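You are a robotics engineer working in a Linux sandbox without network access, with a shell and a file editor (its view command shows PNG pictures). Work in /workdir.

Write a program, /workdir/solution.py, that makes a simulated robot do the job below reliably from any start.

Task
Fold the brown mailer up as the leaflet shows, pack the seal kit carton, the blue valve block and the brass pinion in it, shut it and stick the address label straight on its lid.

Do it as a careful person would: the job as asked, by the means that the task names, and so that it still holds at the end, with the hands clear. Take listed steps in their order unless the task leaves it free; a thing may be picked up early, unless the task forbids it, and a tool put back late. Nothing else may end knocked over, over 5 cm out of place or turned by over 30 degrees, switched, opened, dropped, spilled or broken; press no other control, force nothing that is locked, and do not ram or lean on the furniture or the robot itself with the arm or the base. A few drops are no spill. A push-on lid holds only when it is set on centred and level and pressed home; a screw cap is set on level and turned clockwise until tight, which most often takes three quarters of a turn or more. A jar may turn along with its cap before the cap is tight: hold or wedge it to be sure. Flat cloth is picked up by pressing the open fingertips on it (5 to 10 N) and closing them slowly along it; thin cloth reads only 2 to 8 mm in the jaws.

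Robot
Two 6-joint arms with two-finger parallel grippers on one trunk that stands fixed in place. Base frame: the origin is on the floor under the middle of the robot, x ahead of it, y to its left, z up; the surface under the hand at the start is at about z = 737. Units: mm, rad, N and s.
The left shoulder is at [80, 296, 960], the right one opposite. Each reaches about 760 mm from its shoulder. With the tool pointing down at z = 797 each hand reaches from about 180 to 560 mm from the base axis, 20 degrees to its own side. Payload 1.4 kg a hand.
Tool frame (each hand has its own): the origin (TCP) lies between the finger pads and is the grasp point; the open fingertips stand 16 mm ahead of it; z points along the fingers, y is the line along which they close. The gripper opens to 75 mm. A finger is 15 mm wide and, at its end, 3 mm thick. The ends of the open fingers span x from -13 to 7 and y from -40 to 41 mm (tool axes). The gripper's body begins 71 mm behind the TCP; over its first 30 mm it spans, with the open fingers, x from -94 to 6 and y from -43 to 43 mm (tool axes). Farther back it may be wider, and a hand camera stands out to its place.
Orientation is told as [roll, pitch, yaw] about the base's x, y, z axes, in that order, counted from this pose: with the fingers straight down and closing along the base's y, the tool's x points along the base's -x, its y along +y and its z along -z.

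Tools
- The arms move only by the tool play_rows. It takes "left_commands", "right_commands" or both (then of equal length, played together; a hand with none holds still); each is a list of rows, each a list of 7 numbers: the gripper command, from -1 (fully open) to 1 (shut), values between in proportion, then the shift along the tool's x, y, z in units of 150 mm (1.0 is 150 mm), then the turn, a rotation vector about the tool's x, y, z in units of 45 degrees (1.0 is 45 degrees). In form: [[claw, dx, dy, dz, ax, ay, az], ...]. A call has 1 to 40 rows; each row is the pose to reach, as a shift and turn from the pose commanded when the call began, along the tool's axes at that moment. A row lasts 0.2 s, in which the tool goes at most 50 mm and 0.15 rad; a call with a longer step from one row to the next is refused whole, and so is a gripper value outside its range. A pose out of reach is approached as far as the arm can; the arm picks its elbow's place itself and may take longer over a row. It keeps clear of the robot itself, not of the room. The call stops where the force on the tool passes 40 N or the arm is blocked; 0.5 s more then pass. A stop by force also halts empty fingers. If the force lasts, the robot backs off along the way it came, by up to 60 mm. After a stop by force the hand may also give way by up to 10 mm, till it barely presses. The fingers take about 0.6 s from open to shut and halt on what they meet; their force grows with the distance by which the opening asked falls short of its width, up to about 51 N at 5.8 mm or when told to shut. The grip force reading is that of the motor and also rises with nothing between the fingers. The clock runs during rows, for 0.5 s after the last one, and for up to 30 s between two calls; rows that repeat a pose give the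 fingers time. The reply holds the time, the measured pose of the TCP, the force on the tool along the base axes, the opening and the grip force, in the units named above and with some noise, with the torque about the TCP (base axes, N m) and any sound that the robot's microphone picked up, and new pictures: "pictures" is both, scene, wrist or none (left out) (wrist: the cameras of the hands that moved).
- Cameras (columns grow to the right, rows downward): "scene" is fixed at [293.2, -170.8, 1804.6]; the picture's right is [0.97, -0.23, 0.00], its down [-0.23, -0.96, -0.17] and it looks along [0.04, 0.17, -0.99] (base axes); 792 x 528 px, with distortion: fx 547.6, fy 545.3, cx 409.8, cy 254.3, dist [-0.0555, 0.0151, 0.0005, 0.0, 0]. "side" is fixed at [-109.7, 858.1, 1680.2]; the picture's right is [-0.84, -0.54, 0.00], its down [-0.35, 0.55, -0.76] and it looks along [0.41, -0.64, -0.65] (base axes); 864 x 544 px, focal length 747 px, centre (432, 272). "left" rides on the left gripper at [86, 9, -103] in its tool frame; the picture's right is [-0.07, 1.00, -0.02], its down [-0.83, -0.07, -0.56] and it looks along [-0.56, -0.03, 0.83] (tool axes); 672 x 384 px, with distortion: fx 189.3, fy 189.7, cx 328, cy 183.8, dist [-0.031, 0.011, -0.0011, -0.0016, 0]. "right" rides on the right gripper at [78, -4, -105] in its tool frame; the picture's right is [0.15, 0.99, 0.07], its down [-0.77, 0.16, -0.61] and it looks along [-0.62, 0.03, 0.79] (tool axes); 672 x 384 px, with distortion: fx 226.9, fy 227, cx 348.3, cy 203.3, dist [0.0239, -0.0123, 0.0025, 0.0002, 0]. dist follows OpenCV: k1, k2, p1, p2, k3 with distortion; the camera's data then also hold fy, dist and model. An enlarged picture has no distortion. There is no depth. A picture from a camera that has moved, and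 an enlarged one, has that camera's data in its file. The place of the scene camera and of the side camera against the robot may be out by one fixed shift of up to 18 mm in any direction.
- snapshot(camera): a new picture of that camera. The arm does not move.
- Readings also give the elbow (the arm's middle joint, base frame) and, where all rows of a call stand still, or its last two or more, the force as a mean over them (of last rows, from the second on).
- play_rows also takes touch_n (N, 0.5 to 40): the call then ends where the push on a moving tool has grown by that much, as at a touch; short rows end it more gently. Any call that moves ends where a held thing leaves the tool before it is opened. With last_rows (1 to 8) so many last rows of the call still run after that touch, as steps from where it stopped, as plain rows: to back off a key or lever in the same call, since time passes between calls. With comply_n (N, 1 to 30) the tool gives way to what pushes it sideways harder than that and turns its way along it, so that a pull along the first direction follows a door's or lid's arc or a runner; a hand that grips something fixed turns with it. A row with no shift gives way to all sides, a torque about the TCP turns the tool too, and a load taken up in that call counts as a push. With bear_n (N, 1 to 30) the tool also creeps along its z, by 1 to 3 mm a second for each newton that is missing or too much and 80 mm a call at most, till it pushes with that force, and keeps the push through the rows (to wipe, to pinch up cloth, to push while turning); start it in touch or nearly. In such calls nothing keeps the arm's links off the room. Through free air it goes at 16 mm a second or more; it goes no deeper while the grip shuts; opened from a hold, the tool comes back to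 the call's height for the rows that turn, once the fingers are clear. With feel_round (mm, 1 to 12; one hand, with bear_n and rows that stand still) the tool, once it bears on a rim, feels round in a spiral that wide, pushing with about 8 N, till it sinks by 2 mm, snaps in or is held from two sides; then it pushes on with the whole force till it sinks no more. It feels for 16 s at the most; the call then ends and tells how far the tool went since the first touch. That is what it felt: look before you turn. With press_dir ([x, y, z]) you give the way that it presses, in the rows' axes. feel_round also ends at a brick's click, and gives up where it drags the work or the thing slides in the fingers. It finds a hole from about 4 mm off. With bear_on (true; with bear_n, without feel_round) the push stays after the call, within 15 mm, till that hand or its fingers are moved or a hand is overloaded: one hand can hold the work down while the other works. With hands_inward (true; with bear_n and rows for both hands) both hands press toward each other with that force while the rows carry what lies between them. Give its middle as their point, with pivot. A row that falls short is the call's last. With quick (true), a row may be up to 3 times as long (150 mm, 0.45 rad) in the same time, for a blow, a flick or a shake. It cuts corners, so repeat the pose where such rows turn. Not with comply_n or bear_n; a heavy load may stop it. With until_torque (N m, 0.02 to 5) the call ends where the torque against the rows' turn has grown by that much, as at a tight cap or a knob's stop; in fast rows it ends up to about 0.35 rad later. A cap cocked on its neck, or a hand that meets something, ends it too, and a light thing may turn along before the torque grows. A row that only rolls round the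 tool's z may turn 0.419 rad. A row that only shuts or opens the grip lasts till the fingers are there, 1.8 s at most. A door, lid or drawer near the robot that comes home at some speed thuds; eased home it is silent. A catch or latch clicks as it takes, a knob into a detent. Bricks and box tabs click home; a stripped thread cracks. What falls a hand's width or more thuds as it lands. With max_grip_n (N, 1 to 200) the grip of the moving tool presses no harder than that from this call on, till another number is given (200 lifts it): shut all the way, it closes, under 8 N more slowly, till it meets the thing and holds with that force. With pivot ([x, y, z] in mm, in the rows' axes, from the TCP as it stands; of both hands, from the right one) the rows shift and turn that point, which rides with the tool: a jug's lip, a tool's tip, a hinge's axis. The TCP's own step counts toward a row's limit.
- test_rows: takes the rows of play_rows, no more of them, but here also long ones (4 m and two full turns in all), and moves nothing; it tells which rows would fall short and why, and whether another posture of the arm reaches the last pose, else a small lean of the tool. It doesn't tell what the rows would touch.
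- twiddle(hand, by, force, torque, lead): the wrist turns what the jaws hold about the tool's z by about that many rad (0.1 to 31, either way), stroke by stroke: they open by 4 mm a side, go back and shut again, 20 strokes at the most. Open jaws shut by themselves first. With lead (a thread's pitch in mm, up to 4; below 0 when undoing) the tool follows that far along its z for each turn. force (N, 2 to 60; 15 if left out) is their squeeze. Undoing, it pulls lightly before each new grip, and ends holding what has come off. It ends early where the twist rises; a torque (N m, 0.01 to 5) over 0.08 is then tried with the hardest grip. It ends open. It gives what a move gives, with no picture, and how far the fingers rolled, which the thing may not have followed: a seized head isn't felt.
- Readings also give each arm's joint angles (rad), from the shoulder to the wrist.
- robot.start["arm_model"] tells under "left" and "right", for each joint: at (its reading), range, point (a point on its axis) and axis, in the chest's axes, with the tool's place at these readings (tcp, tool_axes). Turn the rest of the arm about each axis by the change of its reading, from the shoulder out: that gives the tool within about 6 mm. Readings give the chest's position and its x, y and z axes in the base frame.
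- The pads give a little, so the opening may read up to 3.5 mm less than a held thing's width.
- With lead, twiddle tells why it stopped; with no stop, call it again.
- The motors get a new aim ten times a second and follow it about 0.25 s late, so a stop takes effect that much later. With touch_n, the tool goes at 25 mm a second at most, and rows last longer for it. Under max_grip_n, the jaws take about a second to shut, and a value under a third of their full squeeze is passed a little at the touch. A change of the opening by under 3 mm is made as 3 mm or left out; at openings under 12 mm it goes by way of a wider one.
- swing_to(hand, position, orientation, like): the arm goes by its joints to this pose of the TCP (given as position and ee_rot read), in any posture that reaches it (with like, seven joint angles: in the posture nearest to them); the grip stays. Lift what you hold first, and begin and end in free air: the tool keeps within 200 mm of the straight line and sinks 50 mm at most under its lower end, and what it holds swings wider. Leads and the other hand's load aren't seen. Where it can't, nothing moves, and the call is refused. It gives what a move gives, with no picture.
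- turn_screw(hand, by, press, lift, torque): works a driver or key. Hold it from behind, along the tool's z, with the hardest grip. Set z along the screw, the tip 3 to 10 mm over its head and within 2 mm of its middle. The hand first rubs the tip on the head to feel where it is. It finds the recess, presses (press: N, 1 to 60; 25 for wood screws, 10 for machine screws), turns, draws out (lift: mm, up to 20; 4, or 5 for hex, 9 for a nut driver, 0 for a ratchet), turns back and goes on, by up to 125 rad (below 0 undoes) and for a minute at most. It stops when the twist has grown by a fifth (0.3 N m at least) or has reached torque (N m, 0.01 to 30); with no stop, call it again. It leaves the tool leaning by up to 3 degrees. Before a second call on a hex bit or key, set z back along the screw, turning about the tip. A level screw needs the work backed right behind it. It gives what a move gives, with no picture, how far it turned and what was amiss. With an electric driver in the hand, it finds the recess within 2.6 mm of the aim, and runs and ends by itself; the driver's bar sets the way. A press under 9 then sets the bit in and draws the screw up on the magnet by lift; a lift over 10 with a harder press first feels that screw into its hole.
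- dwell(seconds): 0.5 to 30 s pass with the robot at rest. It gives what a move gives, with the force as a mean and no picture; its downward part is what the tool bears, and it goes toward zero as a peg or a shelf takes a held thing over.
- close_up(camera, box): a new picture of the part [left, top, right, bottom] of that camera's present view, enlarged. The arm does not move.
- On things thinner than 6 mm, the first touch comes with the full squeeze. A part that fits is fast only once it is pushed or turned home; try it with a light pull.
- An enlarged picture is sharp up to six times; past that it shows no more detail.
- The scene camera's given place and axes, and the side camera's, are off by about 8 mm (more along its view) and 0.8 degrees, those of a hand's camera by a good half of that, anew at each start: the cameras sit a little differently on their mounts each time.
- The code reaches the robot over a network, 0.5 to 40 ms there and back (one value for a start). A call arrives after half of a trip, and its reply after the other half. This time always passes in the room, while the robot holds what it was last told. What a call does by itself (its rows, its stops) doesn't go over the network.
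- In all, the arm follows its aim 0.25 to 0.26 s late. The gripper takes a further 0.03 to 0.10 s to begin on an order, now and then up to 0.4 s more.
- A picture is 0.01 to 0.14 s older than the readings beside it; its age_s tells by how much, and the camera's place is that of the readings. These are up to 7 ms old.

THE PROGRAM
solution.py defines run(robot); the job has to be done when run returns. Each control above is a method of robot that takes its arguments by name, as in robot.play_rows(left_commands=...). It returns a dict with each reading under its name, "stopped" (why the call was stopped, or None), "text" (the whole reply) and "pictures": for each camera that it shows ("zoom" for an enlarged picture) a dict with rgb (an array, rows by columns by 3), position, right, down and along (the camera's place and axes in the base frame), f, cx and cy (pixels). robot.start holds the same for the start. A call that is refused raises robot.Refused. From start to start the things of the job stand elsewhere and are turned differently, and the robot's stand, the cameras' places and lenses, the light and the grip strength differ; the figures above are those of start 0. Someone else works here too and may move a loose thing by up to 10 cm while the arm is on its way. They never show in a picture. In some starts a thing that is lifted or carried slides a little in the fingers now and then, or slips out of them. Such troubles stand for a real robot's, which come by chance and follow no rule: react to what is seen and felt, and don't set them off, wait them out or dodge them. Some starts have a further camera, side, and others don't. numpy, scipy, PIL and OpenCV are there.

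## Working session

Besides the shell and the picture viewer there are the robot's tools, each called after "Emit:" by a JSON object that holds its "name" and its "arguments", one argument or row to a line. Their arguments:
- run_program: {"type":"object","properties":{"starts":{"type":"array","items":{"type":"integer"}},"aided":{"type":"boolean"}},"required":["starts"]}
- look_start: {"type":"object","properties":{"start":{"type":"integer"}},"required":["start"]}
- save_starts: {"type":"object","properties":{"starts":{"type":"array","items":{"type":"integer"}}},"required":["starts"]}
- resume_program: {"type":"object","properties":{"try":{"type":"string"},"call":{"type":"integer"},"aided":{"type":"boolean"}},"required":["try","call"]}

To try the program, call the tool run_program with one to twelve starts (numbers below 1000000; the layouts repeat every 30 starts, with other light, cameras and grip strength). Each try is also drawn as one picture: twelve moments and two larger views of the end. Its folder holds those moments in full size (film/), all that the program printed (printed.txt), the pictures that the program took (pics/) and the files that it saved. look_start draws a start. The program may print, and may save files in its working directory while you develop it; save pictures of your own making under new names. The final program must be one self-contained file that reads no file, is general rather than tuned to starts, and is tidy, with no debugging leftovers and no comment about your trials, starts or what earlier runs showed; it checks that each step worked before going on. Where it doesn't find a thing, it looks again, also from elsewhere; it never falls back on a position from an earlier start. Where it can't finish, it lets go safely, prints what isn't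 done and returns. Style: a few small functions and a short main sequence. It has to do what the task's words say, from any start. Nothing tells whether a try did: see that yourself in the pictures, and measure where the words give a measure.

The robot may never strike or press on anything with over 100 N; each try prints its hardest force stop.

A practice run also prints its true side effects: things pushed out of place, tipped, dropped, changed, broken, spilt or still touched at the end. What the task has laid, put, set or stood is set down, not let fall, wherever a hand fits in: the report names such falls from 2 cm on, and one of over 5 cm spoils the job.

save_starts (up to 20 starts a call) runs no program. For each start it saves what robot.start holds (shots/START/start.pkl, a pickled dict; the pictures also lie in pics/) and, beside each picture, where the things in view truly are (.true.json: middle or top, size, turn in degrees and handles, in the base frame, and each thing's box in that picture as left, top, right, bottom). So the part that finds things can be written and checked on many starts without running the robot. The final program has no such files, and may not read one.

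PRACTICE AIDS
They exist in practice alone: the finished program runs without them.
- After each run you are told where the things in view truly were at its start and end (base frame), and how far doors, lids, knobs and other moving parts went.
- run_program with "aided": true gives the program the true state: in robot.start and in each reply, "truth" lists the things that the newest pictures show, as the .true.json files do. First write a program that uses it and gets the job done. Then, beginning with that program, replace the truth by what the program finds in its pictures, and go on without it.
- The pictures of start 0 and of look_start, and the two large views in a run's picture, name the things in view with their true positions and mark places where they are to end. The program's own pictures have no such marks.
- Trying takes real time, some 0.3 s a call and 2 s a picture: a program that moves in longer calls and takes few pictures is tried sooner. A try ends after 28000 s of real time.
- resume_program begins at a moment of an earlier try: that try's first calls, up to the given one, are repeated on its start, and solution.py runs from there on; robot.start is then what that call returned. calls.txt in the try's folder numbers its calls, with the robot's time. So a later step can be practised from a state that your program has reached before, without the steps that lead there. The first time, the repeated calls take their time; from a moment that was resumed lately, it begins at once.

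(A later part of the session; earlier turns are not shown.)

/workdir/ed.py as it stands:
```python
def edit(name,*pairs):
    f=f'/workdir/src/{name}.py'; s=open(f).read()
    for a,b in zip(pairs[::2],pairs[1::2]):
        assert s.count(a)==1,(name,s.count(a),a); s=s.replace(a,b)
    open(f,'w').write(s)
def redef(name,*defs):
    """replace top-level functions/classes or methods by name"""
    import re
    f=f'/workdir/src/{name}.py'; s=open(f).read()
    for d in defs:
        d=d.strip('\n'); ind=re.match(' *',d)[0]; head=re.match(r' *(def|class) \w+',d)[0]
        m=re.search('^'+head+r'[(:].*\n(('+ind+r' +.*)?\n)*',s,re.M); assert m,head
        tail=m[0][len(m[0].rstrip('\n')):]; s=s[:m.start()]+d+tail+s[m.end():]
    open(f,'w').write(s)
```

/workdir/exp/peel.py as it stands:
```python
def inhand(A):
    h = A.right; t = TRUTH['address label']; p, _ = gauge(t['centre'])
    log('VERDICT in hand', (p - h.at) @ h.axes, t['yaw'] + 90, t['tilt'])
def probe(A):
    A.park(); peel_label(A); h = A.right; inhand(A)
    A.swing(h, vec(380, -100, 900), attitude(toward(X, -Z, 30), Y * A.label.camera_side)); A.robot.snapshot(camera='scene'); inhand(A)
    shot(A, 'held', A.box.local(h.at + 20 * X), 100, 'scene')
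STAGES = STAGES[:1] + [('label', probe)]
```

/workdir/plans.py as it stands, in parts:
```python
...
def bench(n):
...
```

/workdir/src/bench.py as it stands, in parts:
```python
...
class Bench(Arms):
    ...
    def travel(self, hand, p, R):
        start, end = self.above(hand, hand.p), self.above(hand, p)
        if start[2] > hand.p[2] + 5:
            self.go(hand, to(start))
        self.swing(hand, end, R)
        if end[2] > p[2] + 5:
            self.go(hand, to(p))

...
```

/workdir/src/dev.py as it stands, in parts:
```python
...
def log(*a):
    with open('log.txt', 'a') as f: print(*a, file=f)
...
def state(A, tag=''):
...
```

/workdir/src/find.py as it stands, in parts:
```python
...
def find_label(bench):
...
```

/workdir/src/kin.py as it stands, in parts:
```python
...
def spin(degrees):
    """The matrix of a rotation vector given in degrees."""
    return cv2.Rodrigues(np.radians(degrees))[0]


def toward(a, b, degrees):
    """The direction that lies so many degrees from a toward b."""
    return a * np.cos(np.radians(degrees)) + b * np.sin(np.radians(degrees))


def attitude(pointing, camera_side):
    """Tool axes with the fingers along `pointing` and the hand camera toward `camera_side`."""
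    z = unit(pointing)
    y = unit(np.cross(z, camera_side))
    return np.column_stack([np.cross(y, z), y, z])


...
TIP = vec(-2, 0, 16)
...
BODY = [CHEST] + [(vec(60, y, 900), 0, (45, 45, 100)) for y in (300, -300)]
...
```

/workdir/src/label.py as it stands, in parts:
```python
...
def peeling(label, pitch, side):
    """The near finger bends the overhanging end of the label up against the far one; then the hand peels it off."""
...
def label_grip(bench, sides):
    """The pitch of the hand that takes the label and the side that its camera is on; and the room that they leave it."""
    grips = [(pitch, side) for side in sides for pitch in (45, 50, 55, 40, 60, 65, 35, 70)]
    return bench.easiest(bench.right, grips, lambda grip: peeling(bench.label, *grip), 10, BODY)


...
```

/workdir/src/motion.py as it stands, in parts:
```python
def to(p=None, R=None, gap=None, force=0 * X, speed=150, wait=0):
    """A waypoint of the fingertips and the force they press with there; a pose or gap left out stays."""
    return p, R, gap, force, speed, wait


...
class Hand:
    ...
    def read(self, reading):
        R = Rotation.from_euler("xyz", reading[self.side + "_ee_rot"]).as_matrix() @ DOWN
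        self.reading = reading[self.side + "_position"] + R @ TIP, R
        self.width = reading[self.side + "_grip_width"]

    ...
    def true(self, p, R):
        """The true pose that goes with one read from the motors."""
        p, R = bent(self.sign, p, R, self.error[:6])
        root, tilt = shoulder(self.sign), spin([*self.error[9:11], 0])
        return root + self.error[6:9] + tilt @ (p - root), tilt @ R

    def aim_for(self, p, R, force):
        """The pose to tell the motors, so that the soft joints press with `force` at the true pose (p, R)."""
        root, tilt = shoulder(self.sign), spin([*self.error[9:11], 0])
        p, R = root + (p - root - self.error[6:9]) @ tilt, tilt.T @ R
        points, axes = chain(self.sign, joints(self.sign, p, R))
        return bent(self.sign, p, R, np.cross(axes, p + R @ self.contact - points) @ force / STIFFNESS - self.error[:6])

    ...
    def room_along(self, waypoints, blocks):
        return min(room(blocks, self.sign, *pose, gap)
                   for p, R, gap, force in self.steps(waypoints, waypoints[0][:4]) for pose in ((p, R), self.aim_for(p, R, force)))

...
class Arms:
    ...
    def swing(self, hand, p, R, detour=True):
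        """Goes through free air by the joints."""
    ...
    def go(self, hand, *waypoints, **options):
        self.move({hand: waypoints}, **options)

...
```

Emit:
{"name": "run_program", "arguments": {
  "starts": [66,6],
  "aided": true
}}

```text
start 66: the program ran to its end; ended at 71 s after 68 calls; force stops 0; side effects: sp label is still touched; picture: runs/081_start66/film.png
truly, at the start (base frame, mm): brown mailer middle [317.0, 80.0, 739.0], turned -114.0 degrees; seal kit carton middle [450.0, 458.0, 746.0], turned 51.0 degrees; brown mailer inside top [321.0, 78.0, 741.0], turned -114.0 degrees; blue valve block middle [573.0, 240.0, 746.0], turned 172.0 degrees; brass pinion middle [368.0, 377.0, 746.0], turned -91.0 degrees; address label middle [246.0, -403.0, 813.0], turned -108.0 degrees; brown mailer right outer wall middle [258.0, -52.0, 739.0], turned to -0.0 degrees (shut 90.0, open 0.0); brown mailer right wall top middle [241.0, -89.0, 739.0], turned to 0.0 degrees (shut 90.0, open 0.0); brown mailer right front ear middle [169.0, -1.0, 739.0], turned to -0.0 degrees (shut 90.0, open 0.0); brown mailer right back ear middle [354.0, -85.0, 739.0], turned to 0.0 degrees (shut 90.0, open 0.0); brown mailer right inner wall middle [225.0, -124.0, 739.0], turned to 0.0 degrees (shut 90.0, open 0.0); brown mailer front wall middle [224.0, 122.0, 739.0], turned to 0.0 degrees (shut 90.0, open 0.0); brown mailer back wall middle [411.0, 37.0, 739.0], turned to -0.0 degrees (shut 90.0, open 0.0); brown mailer left front ear middle [280.0, 245.0, 739.0], turned to -0.0 degrees (shut 90.0, open 0.0); brown mailer left outer wall middle [377.0, 212.0, 739.0], turned to 0.0 degrees (shut 90.0, open 0.0); brown mailer left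 wall top middle [393.0, 248.0, 739.0], turned to 0.0 degrees (shut 90.0, open 0.0)
truly, at the end (base frame, mm): brown mailer middle [317.0, 80.0, 739.0], turned -114.0 degrees; seal kit carton middle [450.0, 458.0, 746.0], turned 51.0 degrees; brown mailer inside top [321.0, 78.0, 741.0], turned -114.0 degrees; blue valve block middle [573.0, 240.0, 746.0], turned 172.0 degrees; brass pinion middle [368.0, 377.0, 746.0], turned -91.0 degrees; address label middle [297.0, -378.0, 905.0], turned 0.0 degrees; label feeder middle [334.0, -446.0, 775.0], turned -75.0 degrees; brown mailer right inner wall middle [225.0, -124.0, 739.0], turned to 0.0 degrees (shut 90.0, open 0.0); brown mailer right wall top middle [241.0, -89.0, 739.0], turned to 0.0 degrees (shut 90.0, open 0.0); brown mailer right back ear middle [354.0, -85.0, 739.0], turned to 0.0 degrees (shut 90.0, open 0.0); brown mailer right lid wing middle [453.0, -118.0, 739.0], turned to 0.0 degrees (shut 90.0, open 0.0); brown mailer right outer wall middle [258.0, -52.0, 739.0], turned to -0.0 degrees (shut 90.0, open 0.0)
truly, parts that move: brown mailer right outer wall turns from 90 (shut) to 0 (open) degrees: -0 at the start, -0 to -0 on the way, -0 at the end; brown mailer right wall top turns from 90 (shut) to 0 (open) degrees: 0 at the start, 0 to 0 on the way, 0 at the end; brown mailer right front ear turns from 90 (shut) to 0 (open) degrees: -0 at the start, -0 to -0 on the way, -0 at the end; brown mailer right back ear turns from 90 (shut) to 0 (open) degrees: 0 at the start, 0 to 0 on the way, 0 at the end; brown mailer right inner wall turns from 90 (shut) to 0 (open) degrees: 0 at the start, 0 to 0 on the way, 0 at the end; brown mailer front wall turns from 90 (shut) to 0 (open) degrees: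 0 at the start, 0 to 0 on the way, 0 at the end; brown mailer back wall turns from 90 (shut) to 0 (open) degrees: -0 at the start, -0 to -0 on the way, -0 at the end; brown mailer left front ear turns from 90 (shut) to 0 (open) degrees: -0 at the start, -0 to -0 on the way, -0 at the end

start 6: the program ran to its end; ended at 52 s after 59 calls; force stops 0; side effects: sp label is still touched; picture: runs/081_start6/film.png
truly, at the start (base frame, mm): brown mailer middle [317.0, 80.0, 739.0], turned -114.0 degrees; seal kit carton middle [449.0, 458.0, 746.0], turned 51.0 degrees; brown mailer inside top [321.0, 78.0, 741.0], turned -114.0 degrees; blue valve block middle [573.0, 240.0, 746.0], turned 172.0 degrees; brass pinion middle [368.0, 377.0, 746.0], turned -91.0 degrees; address label middle [247.0, -403.0, 813.0], turned -108.0 degrees; brown mailer right outer wall middle [258.0, -52.0, 739.0], turned to -0.0 degrees (shut 90.0, open 0.0); brown mailer right wall top middle [241.0, -89.0, 739.0], turned to 0.0 degrees (shut 90.0, open 0.0); brown mailer right inner wall middle [225.0, -124.0, 739.0], turned to 0.0 degrees (shut 90.0, open 0.0); brown mailer right back ear middle [354.0, -85.0, 739.0], turned to 0.0 degrees (shut 90.0, open 0.0); brown mailer right front ear middle [169.0, -1.0, 739.0], turned to -0.0 degrees (shut 90.0, open 0.0); brown mailer back wall middle [411.0, 38.0, 739.0], turned to -0.0 degrees (shut 90.0, open 0.0); brown mailer front wall middle [224.0, 122.0, 739.0], turned to 0.0 degrees (shut 90.0, open 0.0); brown mailer right lid wing middle [453.0, -118.0, 739.0], turned to 0.0 degrees (shut 90.0, open 0.0); brown mailer lid middle [504.0, -4.0, 739.0], turned to -0.0 degrees (shut 90.0, open 0.0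); brown mailer left outer wall middle [377.0, 212.0, 739.0], turned to 0.0 degrees (shut 90.0, open 0.0)
truly, at the end (base frame, mm): brown mailer middle [317.0, 80.0, 739.0], turned -114.0 degrees; seal kit carton middle [449.0, 458.0, 746.0], turned 51.0 degrees; brown mailer inside top [321.0, 78.0, 741.0], turned -114.0 degrees; blue valve block middle [573.0, 240.0, 746.0], turned 172.0 degrees; brass pinion middle [368.0, 377.0, 746.0], turned -91.0 degrees; address label middle [2.0, -528.0, 913.0], turned 88.0 degrees; label feeder middle [330.0, -439.0, 775.0], turned -84.0 degrees
truly, parts that move: brown mailer right outer wall turns from 90 (shut) to 0 (open) degrees: -0 at the start, -0 to -0 on the way, -0 at the end; brown mailer right wall top turns from 90 (shut) to 0 (open) degrees: 0 at the start, 0 to 0 on the way, 0 at the end; brown mailer right inner wall turns from 90 (shut) to 0 (open) degrees: 0 at the start, 0 to 0 on the way, 0 at the end; brown mailer right back ear turns from 90 (shut) to 0 (open) degrees: 0 at the start, 0 to 0 on the way, 0 at the end; brown mailer right front ear turns from 90 (shut) to 0 (open) degrees: -0 at the start, -0 to -0 on the way, -0 at the end; brown mailer back wall turns from 90 (shut) to 0 (open) degrees: -0 at the start, -0 to -0 on the way, -0 at the end; brown mailer front wall turns from 90 (shut) to 0 (open) degrees: 0 at the start, 0 to 0 on the way, 0 at the end; brown mailer right lid wing turns from 90 (shut) to 0 (open) degrees: 0 at the start, 0 to 0 on the way, 0 at the end
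```

```bash
cd /workdir && cat runs/081_start*/log.txt | sed 's/  */ /g' | cut -c1-200
```

```text
== survey call 0
 mailer 0.76 n1 [327. 80.] -25 err [9.8 0.4] -1
 cal 3943 13 [322.3 72.4 741. -24.9] [ 5.3 -7.6 3.5 -0.9] [ -2.4 -7.5 -12.9 -0.2 -0.2 -0.2] [-0.4 -0.3 0. -3.6 -3.2 -1.2] [ 0.5 0.3 0.5 0.4 -2. -1.8]
 label 0.72 n1 [ 249. -406.] -8 err [4.6 3.4] 11
 label 1.00 n0 [ 247. -405.] -19 err [2.5 4.2] 0
[nudge] 37 l=(-490,290,220 e 1,-1,-1 w75 F-0.0,-0.3,-0.5 N1) r=(107,-510,47 e 47,3,0 w0 F6.7,3.8,-7.4 N15) box=317,80,739,-24,0
[nudge] 38 
[nudge] 39 r=(116,-509,49 e 37,1,-2 w0 F15.1,4.1,-9.2 N17) label=137,-470,76,-83,0
[nudge] 40 r=(127,-509,50 e 27,1,-3 w0 F17.9,4.0,-9.5 N26) label=143,-469,76,-81,0
[nudge] 41 r=(145,-511,52 e 9,3,-5 w0 F18.6,3.8,-8.0 N19) label=157,-471,76,-77,0
[nudge] 42 r=(167,-520,54 e -13,12,-7 w0 F16.8,4.2,-4.6 N22) label=173,-476,76,-71,0
[nudge] 42 r=(190,-530,57 e -36,22,-10 w0 F12.1,4.5,-1.1 N14) label=188,-484,76,-63,0
[nudge] 43 r=(197,-533,58 e -43,25,-11 w0 F7.6,4.3,-0.4 N14) label=194,-486,76,-60,0
 label 0.54 n1 [ 297. -422.] 4 err [294.6 109.5] -173
 label 1.00 n0 [ 297. -416.] 5 err [301. 111.9] -149
 carton 0.70 n1 [456. 445.] 52 err [-4.4 -3.3] 2
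 block 0.80 n1 [580. 228.] 168 err [-0.4 -0.3] -3
 pinion 0.76 n1 [377. 366.] 29 err [-1.1 -3.1] -59
[survey done] 47 r=(-33,-690,218 e -1,-1,1 w0 F-0.3,-0.1,0.8 N7) label=-40,-684,176,108,97
== label call 55
 label 0.54 n1 [ 297. -422.] 4 err [299.6 108.5] -171
 label 1.00 n0 [ 297. -416.] 5 err [299.1 114.2] -173
 feeder 0.7220493
EXC Failed('there is no label on the feeder') probe:1764 peel_label:1518
[exc] 47 label=-40,-684,176,112,97

== survey call 0
 mailer 0.68 n1 [327. 76.] -24 err [ 9.8 -4.4] 0
 cal 3802 13 [321.3 74.2 740.6 -24.8] [ 4.3 -5.8 3.1 -0.8] [ 12.1 2.3 -19.8 -0.1 0.2 -0.4] [-0.1 -0.2 0. -4.1 -2.9 -1.9] [ 0.5 0.2 0.8 0.3 -1.9 -2. ]
 label 0.74 n1 [ 245. -404.] -17 err [1.8 3.4] 2
 label 1.00 n0 [ 246. -405.] -18 err [2.1 2.4] 1
[nudge] 38 l=(-488,289,220 e 1,-1,-1 w75 F-0.1,-0.3,-0.8 N2) r=(107,-512,48 e 46,2,-1 w0 F6.7,3.8,-8.3 N14) box=317,80,739,-24,0
[nudge] 39 
[nudge] 40 r=(110,-512,48 e 43,2,-1 w0 F15.6,4.2,-8.8 N19)
[nudge] 41 r=(125,-512,50 e 29,2,-3 w0 F18.6,4.2,-9.6 N20) label=141,-470,76,-81,0
[nudge] 41 r=(145,-516,52 e 9,6,-5 w0 F19.4,4.1,-8.2 N22) label=156,-473,76,-76,0
[nudge] 42 r=(205,-539,61 e -51,29,-14 w0 F11.5,5.4,0.8 N13) label=195,-493,76,-55,0
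[nudge] 43 r=(217,-543,65 e -63,33,-18 w0 F4.9,4.8,0.9 N7) label=205,-497,76,-50,0
[nudge] 44 r=(213,-541,66 e -59,31,-19 w0 F1.3,3.8,-2.5 N6)
 label 0.82 n1 [ 299. -456.] 15 err [2.1 3.1] 3
 label 1.00 n0 [ 299. -457.] 13 err [1.9 2.2] 1
 carton 0.67 n1 [454. 448.] 52 err [-5.2 -1.7] 2
 block 0.79 n1 [579. 232.] 171 err [-0.6 1.5] -0
 pinion 0.79 n1 [374. 369.] -8 err [-2. -1.4] 84
[survey done] 48 r=(-33,-692,219 e -1,-1,0 w0 F-0.1,0.0,0.4 N6) label=202,-495,76,-53,1
== label call 55
 label 0.82 n1 [ 299. -456.] 15 err [2.1 3.1] 3
 label 1.00 n0 [ 299. -457.] 13 err [1.9 2.2] 1
 feeder 1.4206358
grip ((45, 1), np.float64(11.201763638667728))
[start] 59 r=(172,-516,75 e -1,1,-2 w28 F1.1,1.0,-1.6 N2)
[peeled] 69 r=(181,-504,179 e 1,-2,3 w0 F-1.7,-1.4,2.2 N2) label=193,-499,154,-53,52
 feeder 0.56611806
VERDICT in hand [-2.8 -8.7 25.8] 13.0 52
EXC Failed(Refused('it found no way there; nothing moved')) probe:1765 swing:246 swing:244
[exc] 71 r=(170,-422,196 e 2,0,3 w0 F0.3,-0.0,2.5 N5) label=168,-427,168,24,89
```

```bash
cd /workdir && for d in runs/07[6-9]_start{6,66,36}; do [ -d $d ] && { echo "# $d"; grep -E '^(grip|\[start|\[peeled|VERDICT|NOTE|EXC|  feeder)' $d/log.txt | sed 's/  */ /g' | cut -c1-170; }; done; cat lim.py | head -30; grep -n "plate\|BODY\|body" geo.py | head
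```

```text
# runs/078_start6
 feeder 1.4415514
grip (80, 1)
NOTE 11 15 right hand : row 11 (row 11: the arm would meet the robot's body; short by 5.0 mm and 0.0 rad)
NOTE 2 4 right hand : row 2 (row 2: the arm would meet the robot's body; short by 5.0 mm and 0.0 rad)
NOTE 2 2 right hand : row 2 (row 2: the arm would meet the robot's body; short by 6.0 mm and 0.0 rad)
NOTE 1 1 right hand : row 1 (row 1: the arm would meet the robot's body; short by 20.0 mm and 0.0 rad)
EXC Failed('a pose was out of reach') probe:1736 peel_label:1495 settle:268
# runs/079_start6
NOTE 1 1 left hand : row 1 (row 1: joint 4 at its end (1 is at the shoulder); short by 10.0 mm and 0.0 rad)
 feeder 1.433916
grip ((70, 1), np.float64(-2.6925317759628626))
NOTE 8 16 stopped in row 8 (right hand): the arm was blocked (arm near the robot's body); the commanded pose is now the measured one
EXC Failed("stopped in row 8 (right hand): the arm was blocked (arm near the robot's body); the commanded pose is now the measured one probe:1752 peel_label:1510
# runs/077_start66
# runs/078_start66
 feeder 1.5343734
grip (80, 1)
NOTE 11 15 right hand : row 11 (row 11: the arm would meet the robot's body; short by 4.0 mm and 0.0 rad)
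NOTE 2 4 right hand : row 2 (row 2: the arm would meet the robot's body; short by 6.0 mm and 0.0 rad)
NOTE 1 2 right hand : row 1 (row 1: the arm would meet the robot's body; short by 3.0 mm and 0.0 rad)
NOTE 1 1 right hand : row 1 (row 1: the arm would meet the robot's body; short by 19.0 mm and 0.0 rad)
EXC Failed('a pose was out of reach') probe:1736 peel_label:1495 settle:268
# runs/079_start66
NOTE 9 9 left hand : row 9 (row 9: joint 4 at its end (1 is at the shoulder); short by 3.0 mm and 0.0 rad)
 feeder 1.5320262
grip ((70, 1), np.float64(-3.373161934803079))
NOTE 8 16 stopped in row 8 (right hand): the arm was blocked (arm near the robot's body); the commanded pose is now the measured one
EXC Failed("stopped in row 8 (right hand): the arm was blocked (arm near the robot's body); the commanded pose is now the measured one probe:1752 peel_label:1510
"""lim.py 'step substring' : map of room and what limits it"""
exec(open('plans.py').read().split("def one")[0])
B=bench(0); B.blocks=B.blocks[:-1]; z=740; B.box.pose[2]=z
def needs():
    box=Mailer(390,0,z,0)
    for name,st in STEPS.items():
        ns=[Need(B,box,w) for w in st[2]]; box.fold=ns[0].fold
        yield name,ns
def why(n,place):
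    R=spin(place[3]*Z); best=(99,)
    for sign in 1,-1:
        ps=[q for q in n.poses if q[0]==sign]
        if not ps: continue
        P=place[:3]+np.array([q[1] for q in ps])@R.T; A=R@np.array([q[2] for q in ps]); l=leeway(sign,P,A)
        o=np.array([min(outside(p+skin(q[3])@a.T,*b) for b in B.blocks)/2-5 for p,a,q in zip(P,A,ps)])
        i=np.minimum(l,o).argmin(); q=joints(sign,P[i],A[i]); j=np.minimum(q-JOINT_RANGE[:,0],JOINT_RANGE[:,1]-q)
        best=min(best,(min(l[i],o[i]),'LR'[sign<0]+('c' if o[i]<l[i] else 'f' if j.min()>l[i]+.01 or j.argmin()==2 and q[2]<90 else str(j.argmin()+1)),tuple(int(v) for v in ps[i][1].round())))
    return best
if __name__=='__main__':
  B.label.camera_side=int(os.environ.get('CS',1))
  for name,ns in needs():
    if not any(a in name for a in sys.argv[1].split(',')): continue
    print('##',name); keys={}
    for h in map(int,sys.argv[2:] or [0]):
        for x in map(int,os.environ.get('XS','420,380,340,300,270').split(',')):
            row=[]
            for y in 240,160,80,0,-80:
                r,k=max((why(n,vec(x,y,z,h)),k) for k,n in enumerate(ns)); key=keys.setdefault((r[1],r[2]),len(keys)) if r[0]<10 else ''
                row.append(f"{r[0]:.0f}{'abcdef'[k]}{key}".ljust(6))
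            print(h,x,*row)
19:BODY=np.vstack([boxpts([-96,-44,-91],[6,44,-66]),boxpts([-96,-16,-112],[-74,16,-90]),cyl(vec(-44,0,-90),vec(-44,0,-196),30),
24:    if g not in _f: _f[g]=np.vstack([fingers(*g),BODY])-TIP
32:def bodydist(a): return boxdist(a,[-100,-390,760],[143,390,853])
```

View /workdir/runs/081_start66/film.png

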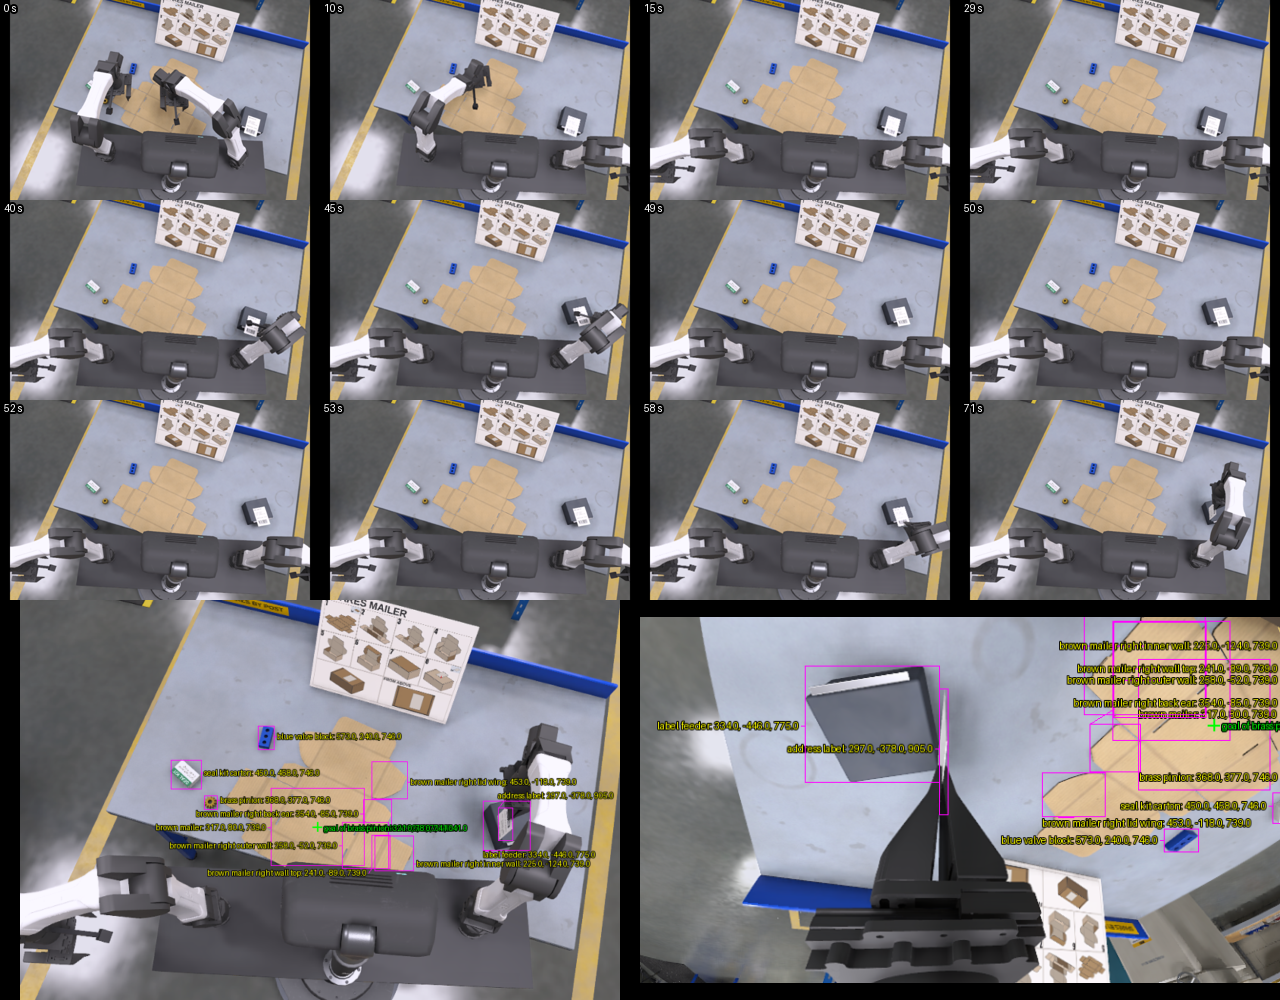

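```bash
cd /workdir && python3 - <<'E'
exec(open('/workdir/ed.py').read())
redef('label','''
def nudge_feeder(bench):
    """Eases the feeder's nearer corner a finger's width off, so that a hand fits in between the label and the robot."""
    hand, axes, side = bench.right, spin(bench.label.pose[3] * Z), np.copysign(1, bench.label.pose[3])
    face, way = bench.label.pose[:3] + axes @ (-27, 50 * side, -28), axes[:, 0]
    bench.go(hand, to(gap=0))
    bench.travel(hand, face - 10 * way + 60 * Z, axes @ attitude((0.08, 0, -1), -side * Y))
    bench.go(hand, to(face - 10 * way, speed=50), to(face + 15 * way, speed=30))
    for force in np.arange(6, 22, 1.2):
        state(bench, force)  #DEV
        if (hand.at - face) @ way < 18:
            bench.go(hand, to(force=force * way))
    bench.go(hand, to(face - 3 * way), to(face - 3 * way + 60 * Z))
    find_label(bench)
''')
E
sed -i 's/A.swing(h, vec(380, -100, 900), attitude(toward(X, -Z, 30), Y \* A.label.camera_side))/A.swing(h, vec(380, -40, 900), spin(22 * Z) @ attitude(toward(X, -Z, 30), Y * A.label.camera_side))/' exp/peel.py; ./mk exp/peel.py
```

```text
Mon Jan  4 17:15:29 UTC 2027
```

Emit:
{"name": "run_program", "arguments": {
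  "starts": [66,6],
  "aided": true
}}

```text
start 66: the program ran to its end; ended at 74 s after 66 calls; force stops 0; side effects: sp label is still touched; picture: runs/082_start66/film.png
truly, at the start (base frame, mm): brown mailer middle [317.0, 80.0, 739.0], turned -114.0 degrees; seal kit carton middle [450.0, 458.0, 746.0], turned 51.0 degrees; brown mailer inside top [321.0, 78.0, 741.0], turned -114.0 degrees; blue valve block middle [573.0, 240.0, 746.0], turned 172.0 degrees; brass pinion middle [368.0, 377.0, 746.0], turned -91.0 degrees; address label middle [246.0, -403.0, 813.0], turned -108.0 degrees; brown mailer right outer wall middle [258.0, -52.0, 739.0], turned to -0.0 degrees (shut 90.0, open 0.0); brown mailer right wall top middle [241.0, -89.0, 739.0], turned to 0.0 degrees (shut 90.0, open 0.0); brown mailer right front ear middle [169.0, -1.0, 739.0], turned to -0.0 degrees (shut 90.0, open 0.0); brown mailer right back ear middle [354.0, -85.0, 739.0], turned to 0.0 degrees (shut 90.0, open 0.0); brown mailer right inner wall middle [225.0, -124.0, 739.0], turned to 0.0 degrees (shut 90.0, open 0.0); brown mailer front wall middle [224.0, 122.0, 739.0], turned to 0.0 degrees (shut 90.0, open 0.0); brown mailer back wall middle [411.0, 37.0, 739.0], turned to -0.0 degrees (shut 90.0, open 0.0); brown mailer left front ear middle [280.0, 245.0, 739.0], turned to -0.0 degrees (shut 90.0, open 0.0); brown mailer left outer wall middle [377.0, 212.0, 739.0], turned to 0.0 degrees (shut 90.0, open 0.0); brown mailer left wall top middle [393.0, 248.0, 739.0], turned to 0.0 degrees (shut 90.0, open 0.0)
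truly, at the end (base frame, mm): brown mailer middle [317.0, 80.0, 739.0], turned -114.0 degrees; seal kit carton middle [450.0, 458.0, 746.0], turned 51.0 degrees; brown mailer inside top [321.0, 78.0, 741.0], turned -114.0 degrees; blue valve block middle [573.0, 240.0, 746.0], turned 172.0 degrees; brass pinion middle [368.0, 377.0, 746.0], turned -91.0 degrees; address label middle [406.0, -24.0, 879.0], turned -68.0 degrees; brown mailer right back ear middle [354.0, -85.0, 739.0], turned to 0.0 degrees (shut 90.0, open 0.0); brown mailer back wall middle [411.0, 37.0, 739.0], turned to -0.0 degrees (shut 90.0, open 0.0); brown mailer right outer wall middle [258.0, -52.0, 739.0], turned to -0.0 degrees (shut 90.0, open 0.0); brown mailer right lid wing middle [453.0, -118.0, 739.0], turned to 0.0 degrees (shut 90.0, open 0.0); brown mailer right wall top middle [241.0, -89.0, 739.0], turned to 0.0 degrees (shut 90.0, open 0.0); brown mailer lid middle [504.0, -4.0, 739.0], turned to -0.0 degrees (shut 90.0, open 0.0); brown mailer right inner wall middle [225.0, -124.0, 739.0], turned to 0.0 degrees (shut 90.0, open 0.0); brown mailer right front ear middle [169.0, -1.0, 739.0], turned to -0.0 degrees (shut 90.0, open 0.0); brown mailer front wall middle [224.0, 122.0, 739.0], turned to 0.0 degrees (shut 90.0, open 0.0); brown mailer left back ear middle [465.0, 161.0, 739.0], turned to 0.0 degrees (shut 90.0, open 0.0)
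truly, parts that move: brown mailer right outer wall turns from 90 (shut) to 0 (open) degrees: -0 at the start, -0 to -0 on the way, -0 at the end; brown mailer right wall top turns from 90 (shut) to 0 (open) degrees: 0 at the start, 0 to 0 on the way, 0 at the end; brown mailer right front ear turns from 90 (shut) to 0 (open) degrees: -0 at the start, -0 to -0 on the way, -0 at the end; brown mailer right back ear turns from 90 (shut) to 0 (open) degrees: 0 at the start, 0 to 0 on the way, 0 at the end; brown mailer right inner wall turns from 90 (shut) to 0 (open) degrees: 0 at the start, 0 to 0 on the way, 0 at the end; brown mailer front wall turns from 90 (shut) to 0 (open) degrees: 0 at the start, 0 to 0 on the way, 0 at the end; brown mailer back wall turns from 90 (shut) to 0 (open) degrees: -0 at the start, -0 to -0 on the way, -0 at the end; brown mailer left front ear turns from 90 (shut) to 0 (open) degrees: -0 at the start, -0 to -0 on the way, -0 at the end

start 6: the program ran to its end; ended at 71 s after 64 calls; force stops 0; side effects: none; picture: runs/082_start6/film.png
truly, at the start (base frame, mm): brown mailer middle [317.0, 80.0, 739.0], turned -114.0 degrees; seal kit carton middle [449.0, 458.0, 746.0], turned 51.0 degrees; brown mailer inside top [321.0, 78.0, 741.0], turned -114.0 degrees; blue valve block middle [573.0, 240.0, 746.0], turned 172.0 degrees; brass pinion middle [368.0, 377.0, 746.0], turned -91.0 degrees; address label middle [247.0, -403.0, 813.0], turned -108.0 degrees; brown mailer right outer wall middle [258.0, -52.0, 739.0], turned to -0.0 degrees (shut 90.0, open 0.0); brown mailer right wall top middle [241.0, -89.0, 739.0], turned to 0.0 degrees (shut 90.0, open 0.0); brown mailer right inner wall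 middle [225.0, -124.0, 739.0], turned to 0.0 degrees (shut 90.0, open 0.0); brown mailer right back ear middle [354.0, -85.0, 739.0], turned to 0.0 degrees (shut 90.0, open 0.0); brown mailer right front ear middle [169.0, -1.0, 739.0], turned to -0.0 degrees (shut 90.0, open 0.0); brown mailer back wall middle [411.0, 38.0, 739.0], turned to -0.0 degrees (shut 90.0, open 0.0); brown mailer front wall middle [224.0, 122.0, 739.0], turned to 0.0 degrees (shut 90.0, open 0.0); brown mailer right lid wing middle [453.0, -118.0, 739.0], turned to 0.0 degrees (shut 90.0, open 0.0); brown mailer lid middle [504.0, -4.0, 739.0], turned to -0.0 degrees (shut 90.0, open 0.0); brown mailer left outer wall middle [377.0, 212.0, 739.0], turned to 0.0 degrees (shut 90.0, open 0.0)
truly, at the end (base frame, mm): brown mailer middle [317.0, 80.0, 739.0], turned -114.0 degrees; seal kit carton middle [449.0, 458.0, 746.0], turned 51.0 degrees; brown mailer inside top [321.0, 78.0, 741.0], turned -114.0 degrees; blue valve block middle [573.0, 240.0, 746.0], turned 172.0 degrees; brass pinion middle [368.0, 377.0, 746.0], turned -91.0 degrees; address label middle [259.0, -419.0, 813.0], turned -98.0 degrees; label feeder middle [293.0, -424.0, 775.0], turned -98.0 degrees; brown mailer right inner wall middle [225.0, -124.0, 739.0], turned to 0.0 degrees (shut 90.0, open 0.0); brown mailer right wall top middle [241.0, -89.0, 739.0], turned to 0.0 degrees (shut 90.0, open 0.0); brown mailer right back ear middle [354.0, -85.0, 739.0], turned to 0.0 degrees (shut 90.0, open 0.0); brown mailer right lid wing middle [453.0, -118.0, 739.0], turned to 0.0 degrees (shut 90.0, open 0.0); brown mailer right outer wall middle [258.0, -52.0, 739.0], turned to -0.0 degrees (shut 90.0, open 0.0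)
truly, parts that move: brown mailer right outer wall turns from 90 (shut) to 0 (open) degrees: -0 at the start, -0 to -0 on the way, -0 at the end; brown mailer right wall top turns from 90 (shut) to 0 (open) degrees: 0 at the start, 0 to 0 on the way, 0 at the end; brown mailer right inner wall turns from 90 (shut) to 0 (open) degrees: 0 at the start, 0 to 0 on the way, 0 at the end; brown mailer right back ear turns from 90 (shut) to 0 (open) degrees: 0 at the start, 0 to 0 on the way, 0 at the end; brown mailer right front ear turns from 90 (shut) to 0 (open) degrees: -0 at the start, -0 to -0 on the way, -0 at the end; brown mailer back wall turns from 90 (shut) to 0 (open) degrees: -0 at the start, -0 to -0 on the way, -0 at the end; brown mailer front wall turns from 90 (shut) to 0 (open) degrees: 0 at the start, 0 to 0 on the way, 0 at the end; brown mailer right lid wing turns from 90 (shut) to 0 (open) degrees: 0 at the start, 0 to 0 on the way, 0 at the end
```

```bash
cd /workdir && cat runs/082_start*/log.txt | sed 's/  */ /g' | cut -c1-200 | grep -v '^ \(mailer\|cal\|carton\|block\|pinion\)'
```

```text
== survey call 0
 label 0.74 n1 [ 247. -404.] -17 err [2.7 6.3] 2
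 label 1.00 n0 [ 247. -406.] -18 err [2.5 4.2] 1
[6.0] 37 l=(-489,289,218 e 0,-0,-1 w75 F-0.1,-0.2,-0.6 N2) r=(111,-516,46 e 16,-0,1 w0 F2.4,1.2,-2.5 N7) box=317,80,739,-24,0
[7.2] 38 r=(113,-515,46 e 13,-1,1 w0 F8.1,1.5,-2.3 N17)
[8.4] 38 
[9.600000000000001] 39 
[10.8] 40 r=(116,-515,48 e 11,-0,-1 w0 F11.7,2.1,-3.3 N13)
[12.0] 40 r=(122,-517,49 e 5,1,-2 w0 F12.4,2.2,-4.0 N17) label=137,-472,76,-81,0
[13.200000000000001] 41 r=(128,-519,50 e -1,3,-3 w0 F12.8,2.3,-3.5 N12) label=141,-474,76,-79,0
[14.400000000000002] 42 r=(137,-524,51 e -11,8,-4 w0 F13.0,2.7,-3.0 N17) label=147,-478,76,-76,0
[15.600000000000001] 42 
[16.8] 42 
[18.0] 42 
[19.200000000000003] 42 
[20.400000000000002] 42 
[21.6] 42 
 label 0.77 n1 [ 260. -421.] -5 err [4.6 4.9] 4
 label 1.00 n0 [ 258. -421.] -9 err [2.5 4.7] -0
[survey done] 46 r=(-33,-689,216 e -1,-2,1 w0 F-0.3,-0.0,1.0 N5) label=150,-479,76,-74,0
== label call 54
 label 0.77 n1 [ 260. -421.] -5 err [4.6 4.9] 4
 label 1.00 n0 [ 258. -421.] -9 err [2.5 4.7] -0
 feeder 1.4114846
grip ((70, 1), np.float64(-2.4934277478505464))
[start] 58 r=(127,-481,74 e -9,-3,-1 w59 F-0.3,-0.1,0.8 N5)
[peeled] 71 r=(151,-473,205 e -1,-1,2 w0 F-1.2,-0.6,2.6 N6)
 feeder 1.3641477
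EXC Failed('the label has stayed on the feeder') probe:1765 peel_label:1528
[exc] 71 

== survey call 0
 label 0.74 n1 [ 247. -404.] -17 err [2.6 4.3] 2
 label 1.00 n0 [ 246. -406.] -18 err [2.1 2.4] 1
[6.0] 37 l=(-488,289,221 e 0,-1,-1 w75 F-0.2,-0.3,-0.5 N1) r=(110,-518,47 e 17,-0,0 w0 F2.7,1.4,-3.2 N7) box=317,80,739,-24,0
[7.2] 38 r=(111,-517,47 e 15,-1,-0 w0 F8.6,1.8,-3.5 N16)
[8.4] 39 
[9.600000000000001] 40 
[10.8] 40 r=(116,-518,49 e 11,0,-2 w0 F12.1,2.3,-5.0 N17) label=134,-470,76,-83,0
[12.0] 41 r=(121,-520,50 e 5,2,-3 w0 F12.7,2.4,-5.3 N15) label=137,-472,76,-81,0
[13.200000000000001] 42 r=(129,-523,51 e -2,5,-4 w0 F13.1,2.6,-4.9 N14) label=141,-475,76,-79,0
[14.400000000000002] 42 r=(141,-528,52 e -15,10,-5 w0 F12.7,2.9,-3.7 N14) label=149,-479,76,-74,0
[15.600000000000001] 42 
[16.8] 42 
[18.0] 42 
[19.200000000000003] 42 
[20.400000000000002] 42 
[21.6] 42 
 label 0.79 n1 [ 260. -424.] -5 err [1.5 3.5] 2
 label 1.00 n0 [ 261. -426.] -7 err [1.8 2.1] 0
[survey done] 46 r=(-34,-691,220 e -1,-1,0 w0 F-0.3,-0.1,0.3 N8) label=153,-481,76,-72,0
== label call 54
 label 0.79 n1 [ 260. -424.] -5 err [1.5 3.5] 2
 label 1.00 n0 [ 261. -426.] -7 err [1.9 2.2] 0
 feeder 1.4795555
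grip ((70, -1), np.float64(-1.0360826316018859))
[start] 59 r=(130,-486,75 e -5,-2,-2 w58 F1.3,-0.3,-2.6 N4)
[peeled] 72 r=(156,-477,205 e 1,-0,2 w0 F-0.4,0.2,1.1 N4) label=164,-477,170,-73,73
 feeder 0.6524364
VERDICT in hand [ 2.8 4.4 35.3] -7.0 74
VERDICT in hand [ 2.1 4.7 36.5] 22.0 40
[label done] 74 r=(102,-79,163 e -2,0,-3 w0 F0.4,0.6,-0.0 N4) label=124,-59,142,-44,39
```

```bash
cd /workdir && cat > /tmp/n.py <<'E'
exec(open('plans.py').read().split("def one")[0])
B=bench(6)
for h in (-28,-18,-8):
  for x in (246,256,266,276,286):
    B.label.pose[:]=x,-406,816,h
    print(h,x,*[f"{p}/{s}:{B.right.room_along(peeling(B.label,p,s),BODY):.0f}" for s in (-1,1) for p in (45,50,55,60,65,70)])
import json,glob
for s in range(30):
    t={}
    for f in glob.glob(f'shots/{s}/pics/*.true.json'): 
        d=json.load(open(f)); t.update({e['name']:e for e in (d if isinstance(d,list) else d.get('things',d.get('truth')))})
    L=t.get('address label'); B.label.pose[:]=*L['centre'],L['yaw']+90
    print(s,L['centre'],L['yaw']+90,label_grip(B,(-1,1)))
E
python3 /tmp/n.py 2>&1 | sed 's/np.float64//' | cut -c1-150
```

```text
-28 246 45/-1:-25 50/-1:-21 55/-1:-15 60/-1:-8 65/-1:-5 70/-1:-3 45/1:-20 50/1:-17 55/1:-13 60/1:-9 65/1:-6 70/1:-4
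-28 256 45/-1:-22 50/-1:-16 55/-1:-10 60/-1:-5 65/-1:-4 70/-1:-2 45/1:-20 50/1:-17 55/1:-13 60/1:-8 65/1:-5 70/1:-3
-28 266 45/-1:-17 50/-1:-11 55/-1:-5 60/-1:-2 65/-1:-0 70/-1:2 45/1:-20 50/1:-17 55/1:-11 60/1:-8 65/1:-5 70/1:-3
-28 276 45/-1:-12 50/-1:-6 55/-1:-1 60/-1:1 65/-1:4 70/-1:6 45/1:-18 50/1:-12 55/1:-6 60/1:-4 65/1:-2 70/1:-0
-28 286 45/-1:-8 50/-1:-3 55/-1:1 60/-1:6 65/-1:8 70/-1:11 45/1:-13 50/1:-7 55/1:-3 60/1:-1 65/1:1 70/1:4
-18 246 45/-1:-26 50/-1:-16 55/-1:-13 60/-1:-8 65/-1:-5 70/-1:-3 45/1:-14 50/1:-13 55/1:-10 60/1:-8 65/1:-5 70/1:-3
-18 256 45/-1:-19 50/-1:-15 55/-1:-9 60/-1:-8 65/-1:-5 70/-1:-3 45/1:-12 50/1:-10 55/1:-8 60/1:-6 65/1:-4 70/1:-3
-18 266 45/-1:-14 50/-1:-12 55/-1:-9 60/-1:-4 65/-1:-2 70/-1:-0 45/1:-9 50/1:-7 55/1:-5 60/1:-4 65/1:-3 70/1:-3
-18 276 45/-1:-14 50/-1:-12 55/-1:-7 60/-1:-1 65/-1:1 70/-1:4 45/1:-7 50/1:-6 55/1:-5 60/1:-4 65/1:-3 70/1:-0
-18 286 45/-1:-14 50/-1:-9 55/-1:-2 60/-1:2 65/-1:5 70/-1:7 45/1:-7 50/1:-6 55/1:-4 60/1:-2 65/1:1 70/1:3
-8 246 45/-1:-29 50/-1:-24 55/-1:-20 60/-1:-12 65/-1:-5 70/-1:-3 45/1:-16 50/1:-13 55/1:-10 60/1:-8 65/1:-5 70/1:-3
-8 256 45/-1:-25 50/-1:-23 55/-1:-17 60/-1:-9 65/-1:-5 70/-1:-3 45/1:-14 50/1:-12 55/1:-10 60/1:-8 65/1:-5 70/1:-3
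-8 266 45/-1:-25 50/-1:-20 55/-1:-13 60/-1:-5 65/-1:-3 70/-1:-1 45/1:-11 50/1:-9 55/1:-7 60/1:-5 65/1:-3 70/1:-0
-8 276 45/-1:-21 50/-1:-15 55/-1:-8 60/-1:-2 65/-1:-0 70/-1:2 45/1:-9 50/1:-6 55/1:-4 60/1:-2 65/1:1 70/1:3
-8 286 45/-1:-16 50/-1:-10 55/-1:-3 60/-1:1 65/-1:4 70/-1:6 45/1:-6 50/1:-2 55/1:-0 60/1:2 65/1:4 70/1:7
0 [371.0, -345.0, 812.0] 6.0 ((60, -1), (13.763362057461705))
1 [404.0, -449.0, 811.0] 4.0 ((45, 1), (30.028102637089205))
2 [367.0, -453.0, 818.0] 29.0 ((45, 1), (16.703938414424982))
3 [455.0, -440.0, 806.0] -1.0 ((45, -1), (11.348084643412676))
4 [542.0, -454.0, 823.0] -50.0 ((45, -1), (54.244187460354375))
5 [471.0, -389.0, 824.0] 12.0 ((45, 1), (37.15579529475144))
6 [247.0, -403.0, 813.0] -18.0 ((70, -1), (-4.617327514940996))
7 [365.0, -475.0, 808.0] -24.0 ((55, -1), (15.623414269362769))
8 [633.0, -50.0, 814.0] -17.0 ((35, -1), (13.912022930394897))
9 [687.0, -192.0, 809.0] 45.0 ((40, 1), (10.470439092687684))
10 [619.0, -384.0, 814.0] 17.0 ((45, 1), (47.1692842344016))
11 [557.0, -424.0, 810.0] 4.0 ((45, -1), (12.906348022734221))
12 [471.0, -331.0, 814.0] 5.0 ((45, -1), (17.644121475379762))
13 [695.0, -192.0, 808.0] 40.0 ((40, 1), (13.99328498509908))
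14 [494.0, -359.0, 816.0] 38.0 ((45, 1), (46.09370030779694))
15 [349.0, -419.0, 815.0] 19.0 ((45, 1), (12.911178054364541))
16 [348.0, -360.0, 822.0] 27.0 ((45, 1), (14.390872965260087))
17 [443.0, -427.0, 819.0] -11.0 ((45, -1), (16.29025844691904))
18 [443.0, -501.0, 813.0] -42.0 ((45, -1), (31.265549046589626))
19 [385.0, -507.0, 810.0] 19.0 ((45, 1), (20.062422719002527))
20 [426.0, -537.0, 812.0] 2.0 ((45, 1), (45.004069675332886))
21 [359.0, -210.0, 810.0] 6.0 ((55, -1), (14.524055821646527))
22 [533.0, -412.0, 821.0] 2.0 ((45, -1), (15.967500484352072))
23 [338.0, -362.0, 814.0] -37.0 ((45, -1), (10.390872965260087))
24 [339.0, -269.0, 815.0] -6.0 ((55, -1), (10.44687160404385))
25 [424.0, -456.0, 816.0] 1.0 ((45, 1), (31.530635303591993))
26 [463.0, -495.0, 810.0] -24.0 ((45, -1), (26.741702846339763))
27 [273.0, -517.0, 823.0] 4.0 ((45, 1), (14.890872965260087))
28 [338.0, -347.0, 809.0] -13.0 ((60, -1), (10.642678241353906))
29 [477.0, -460.0, 818.0] -39.0 ((45, -1), (37.36794656823676))
```

```bash
cd /workdir && cat > exp/tight.py <<'E'
def nudge_feeder(b): pass
def probe(A):
    h = A.right; L = A.label
    for side in 1, -1:
        p, R = peeling(L, 70, side)[0][:2]
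        A.swing(h, p + (30, 0, 40), R)
        for slant in 0, 12, 24, 36:
            out = []
            for off in 0, 14:
              for pitch in 45, 50, 55, 60, 65, 70:
                rows = []
                for p, R, gap, *_ in peeling(L, pitch, side)[:5]:
                    R = R @ spin(slant * side * Y); p = p - off * np.cross(Z, toward(X, Y, L.pose[3]))
                    (p0, R0), (p, R) = h.aim, h.aim_for(p, R, 0 * X)
                    rows.append([float(v) for v in (np.clip(1 - gap / 37.5, -1, 1), *((p - R @ TIP - p0 + R0 @ TIP) @ R0 / 150), *(Rotation.from_matrix(R0.T @ R).as_rotvec(degrees=True) / 45))])
                t = A.robot.test_rows(right_commands=rows)['text']
                if slant == 0 and pitch == 60 and off == 0: log(t[:600])
                out.append(f"{pitch}:" + ','.join(f'r{a}' + 'jb'['body' in b] + c for a, b, c in re.findall(r'row (\d+): (.*?)short by (\d+)', t)))
              out.append('|')
            log(side, slant, *out)
STAGES = STAGES[:1] + [('label', probe)]
E
./mk exp/tight.py
```

```text
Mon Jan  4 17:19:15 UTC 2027
```

Emit:
{"name": "run_program", "arguments": {
  "starts": [6],
  "aided": true
}}

```text
start 6: the program ran to its end; ended at 35 s after 40 calls; force stops 0; side effects: none; picture: runs/083_start6/film.png
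truly, at the start (base frame, mm): brown mailer middle [317.0, 80.0, 739.0], turned -114.0 degrees; seal kit carton middle [449.0, 458.0, 746.0], turned 51.0 degrees; brown mailer inside top [321.0, 78.0, 741.0], turned -114.0 degrees; blue valve block middle [573.0, 240.0, 746.0], turned 172.0 degrees; brass pinion middle [368.0, 377.0, 746.0], turned -91.0 degrees; address label middle [247.0, -403.0, 813.0], turned -108.0 degrees; brown mailer right outer wall middle [258.0, -52.0, 739.0], turned to -0.0 degrees (shut 90.0, open 0.0); brown mailer right wall top middle [241.0, -89.0, 739.0], turned to 0.0 degrees (shut 90.0, open 0.0); brown mailer right inner wall middle [225.0, -124.0, 739.0], turned to 0.0 degrees (shut 90.0, open 0.0); brown mailer right back ear middle [354.0, -85.0, 739.0], turned to 0.0 degrees (shut 90.0, open 0.0); brown mailer right front ear middle [169.0, -1.0, 739.0], turned to -0.0 degrees (shut 90.0, open 0.0); brown mailer back wall middle [411.0, 38.0, 739.0], turned to -0.0 degrees (shut 90.0, open 0.0); brown mailer front wall middle [224.0, 122.0, 739.0], turned to 0.0 degrees (shut 90.0, open 0.0); brown mailer right lid wing middle [453.0, -118.0, 739.0], turned to 0.0 degrees (shut 90.0, open 0.0); brown mailer lid middle [504.0, -4.0, 739.0], turned to -0.0 degrees (shut 90.0, open 0.0); brown mailer left outer wall middle [377.0, 212.0, 739.0], turned to 0.0 degrees (shut 90.0, open 0.0)
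truly, at the end (base frame, mm): brown mailer middle [317.0, 80.0, 739.0], turned -114.0 degrees; seal kit carton middle [449.0, 458.0, 746.0], turned 51.0 degrees; brown mailer inside top [321.0, 78.0, 741.0], turned -114.0 degrees; blue valve block middle [573.0, 240.0, 746.0], turned 172.0 degrees; brass pinion middle [368.0, 377.0, 746.0], turned -91.0 degrees; address label middle [247.0, -403.0, 813.0], turned -108.0 degrees; label feeder middle [280.0, -413.0, 775.0], turned -108.0 degrees; brown mailer right inner wall middle [225.0, -124.0, 739.0], turned to 0.0 degrees (shut 90.0, open 0.0); brown mailer right wall top middle [241.0, -89.0, 739.0], turned to 0.0 degrees (shut 90.0, open 0.0); brown mailer right back ear middle [354.0, -85.0, 739.0], turned to 0.0 degrees (shut 90.0, open 0.0); brown mailer right outer wall middle [258.0, -52.0, 739.0], turned to -0.0 degrees (shut 90.0, open 0.0); brown mailer right lid wing middle [453.0, -118.0, 739.0], turned to 0.0 degrees (shut 90.0, open 0.0)
truly, parts that move: brown mailer right outer wall turns from 90 (shut) to 0 (open) degrees: -0 at the start, -0 to -0 on the way, -0 at the end; brown mailer right wall top turns from 90 (shut) to 0 (open) degrees: 0 at the start, 0 to 0 on the way, 0 at the end; brown mailer right inner wall turns from 90 (shut) to 0 (open) degrees: 0 at the start, 0 to 0 on the way, 0 at the end; brown mailer right back ear turns from 90 (shut) to 0 (open) degrees: 0 at the start, 0 to 0 on the way, 0 at the end; brown mailer right front ear turns from 90 (shut) to 0 (open) degrees: -0 at the start, -0 to -0 on the way, -0 at the end; brown mailer back wall turns from 90 (shut) to 0 (open) degrees: -0 at the start, -0 to -0 on the way, -0 at the end; brown mailer front wall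 turns from 90 (shut) to 0 (open) degrees: 0 at the start, 0 to 0 on the way, 0 at the end; brown mailer right lid wing turns from 90 (shut) to 0 (open) degrees: 0 at the start, 0 to 0 on the way, 0 at the end
```

```bash
cd /workdir && cat runs/083_start*/log.txt | sed 's/  */ /g' | cut -c1-330 | grep -v '^ \(mailer\|cal\|carton\|block\|pinion\)'
```

```text
== survey call 0
 label 0.74 n1 [ 248. -405.] -12 err [3.8 4.5] 7
 label 1.00 n0 [ 247. -406.] -18 err [2.5 4.2] 1
[survey done] 25 l=(-495,305,218 e 6,-16,-0 w75 F0.4,0.0,-0.3 N4) r=(-38,-688,218 e 3,-3,-0 w75 F0.1,0.3,0.2 N3) box=317,80,739,-24,0
== label call 38
EXC ValueError('matmul: Input operand 0 does not have enough dimensions (has 0, gufunc core with signature (n?,k),(k,m?)->(n?,m?) requ probe:1773
[exc] 35 r=(126,-459,200 e -1,2,-1 w75 F0.6,0.4,-1.0 N5)
```

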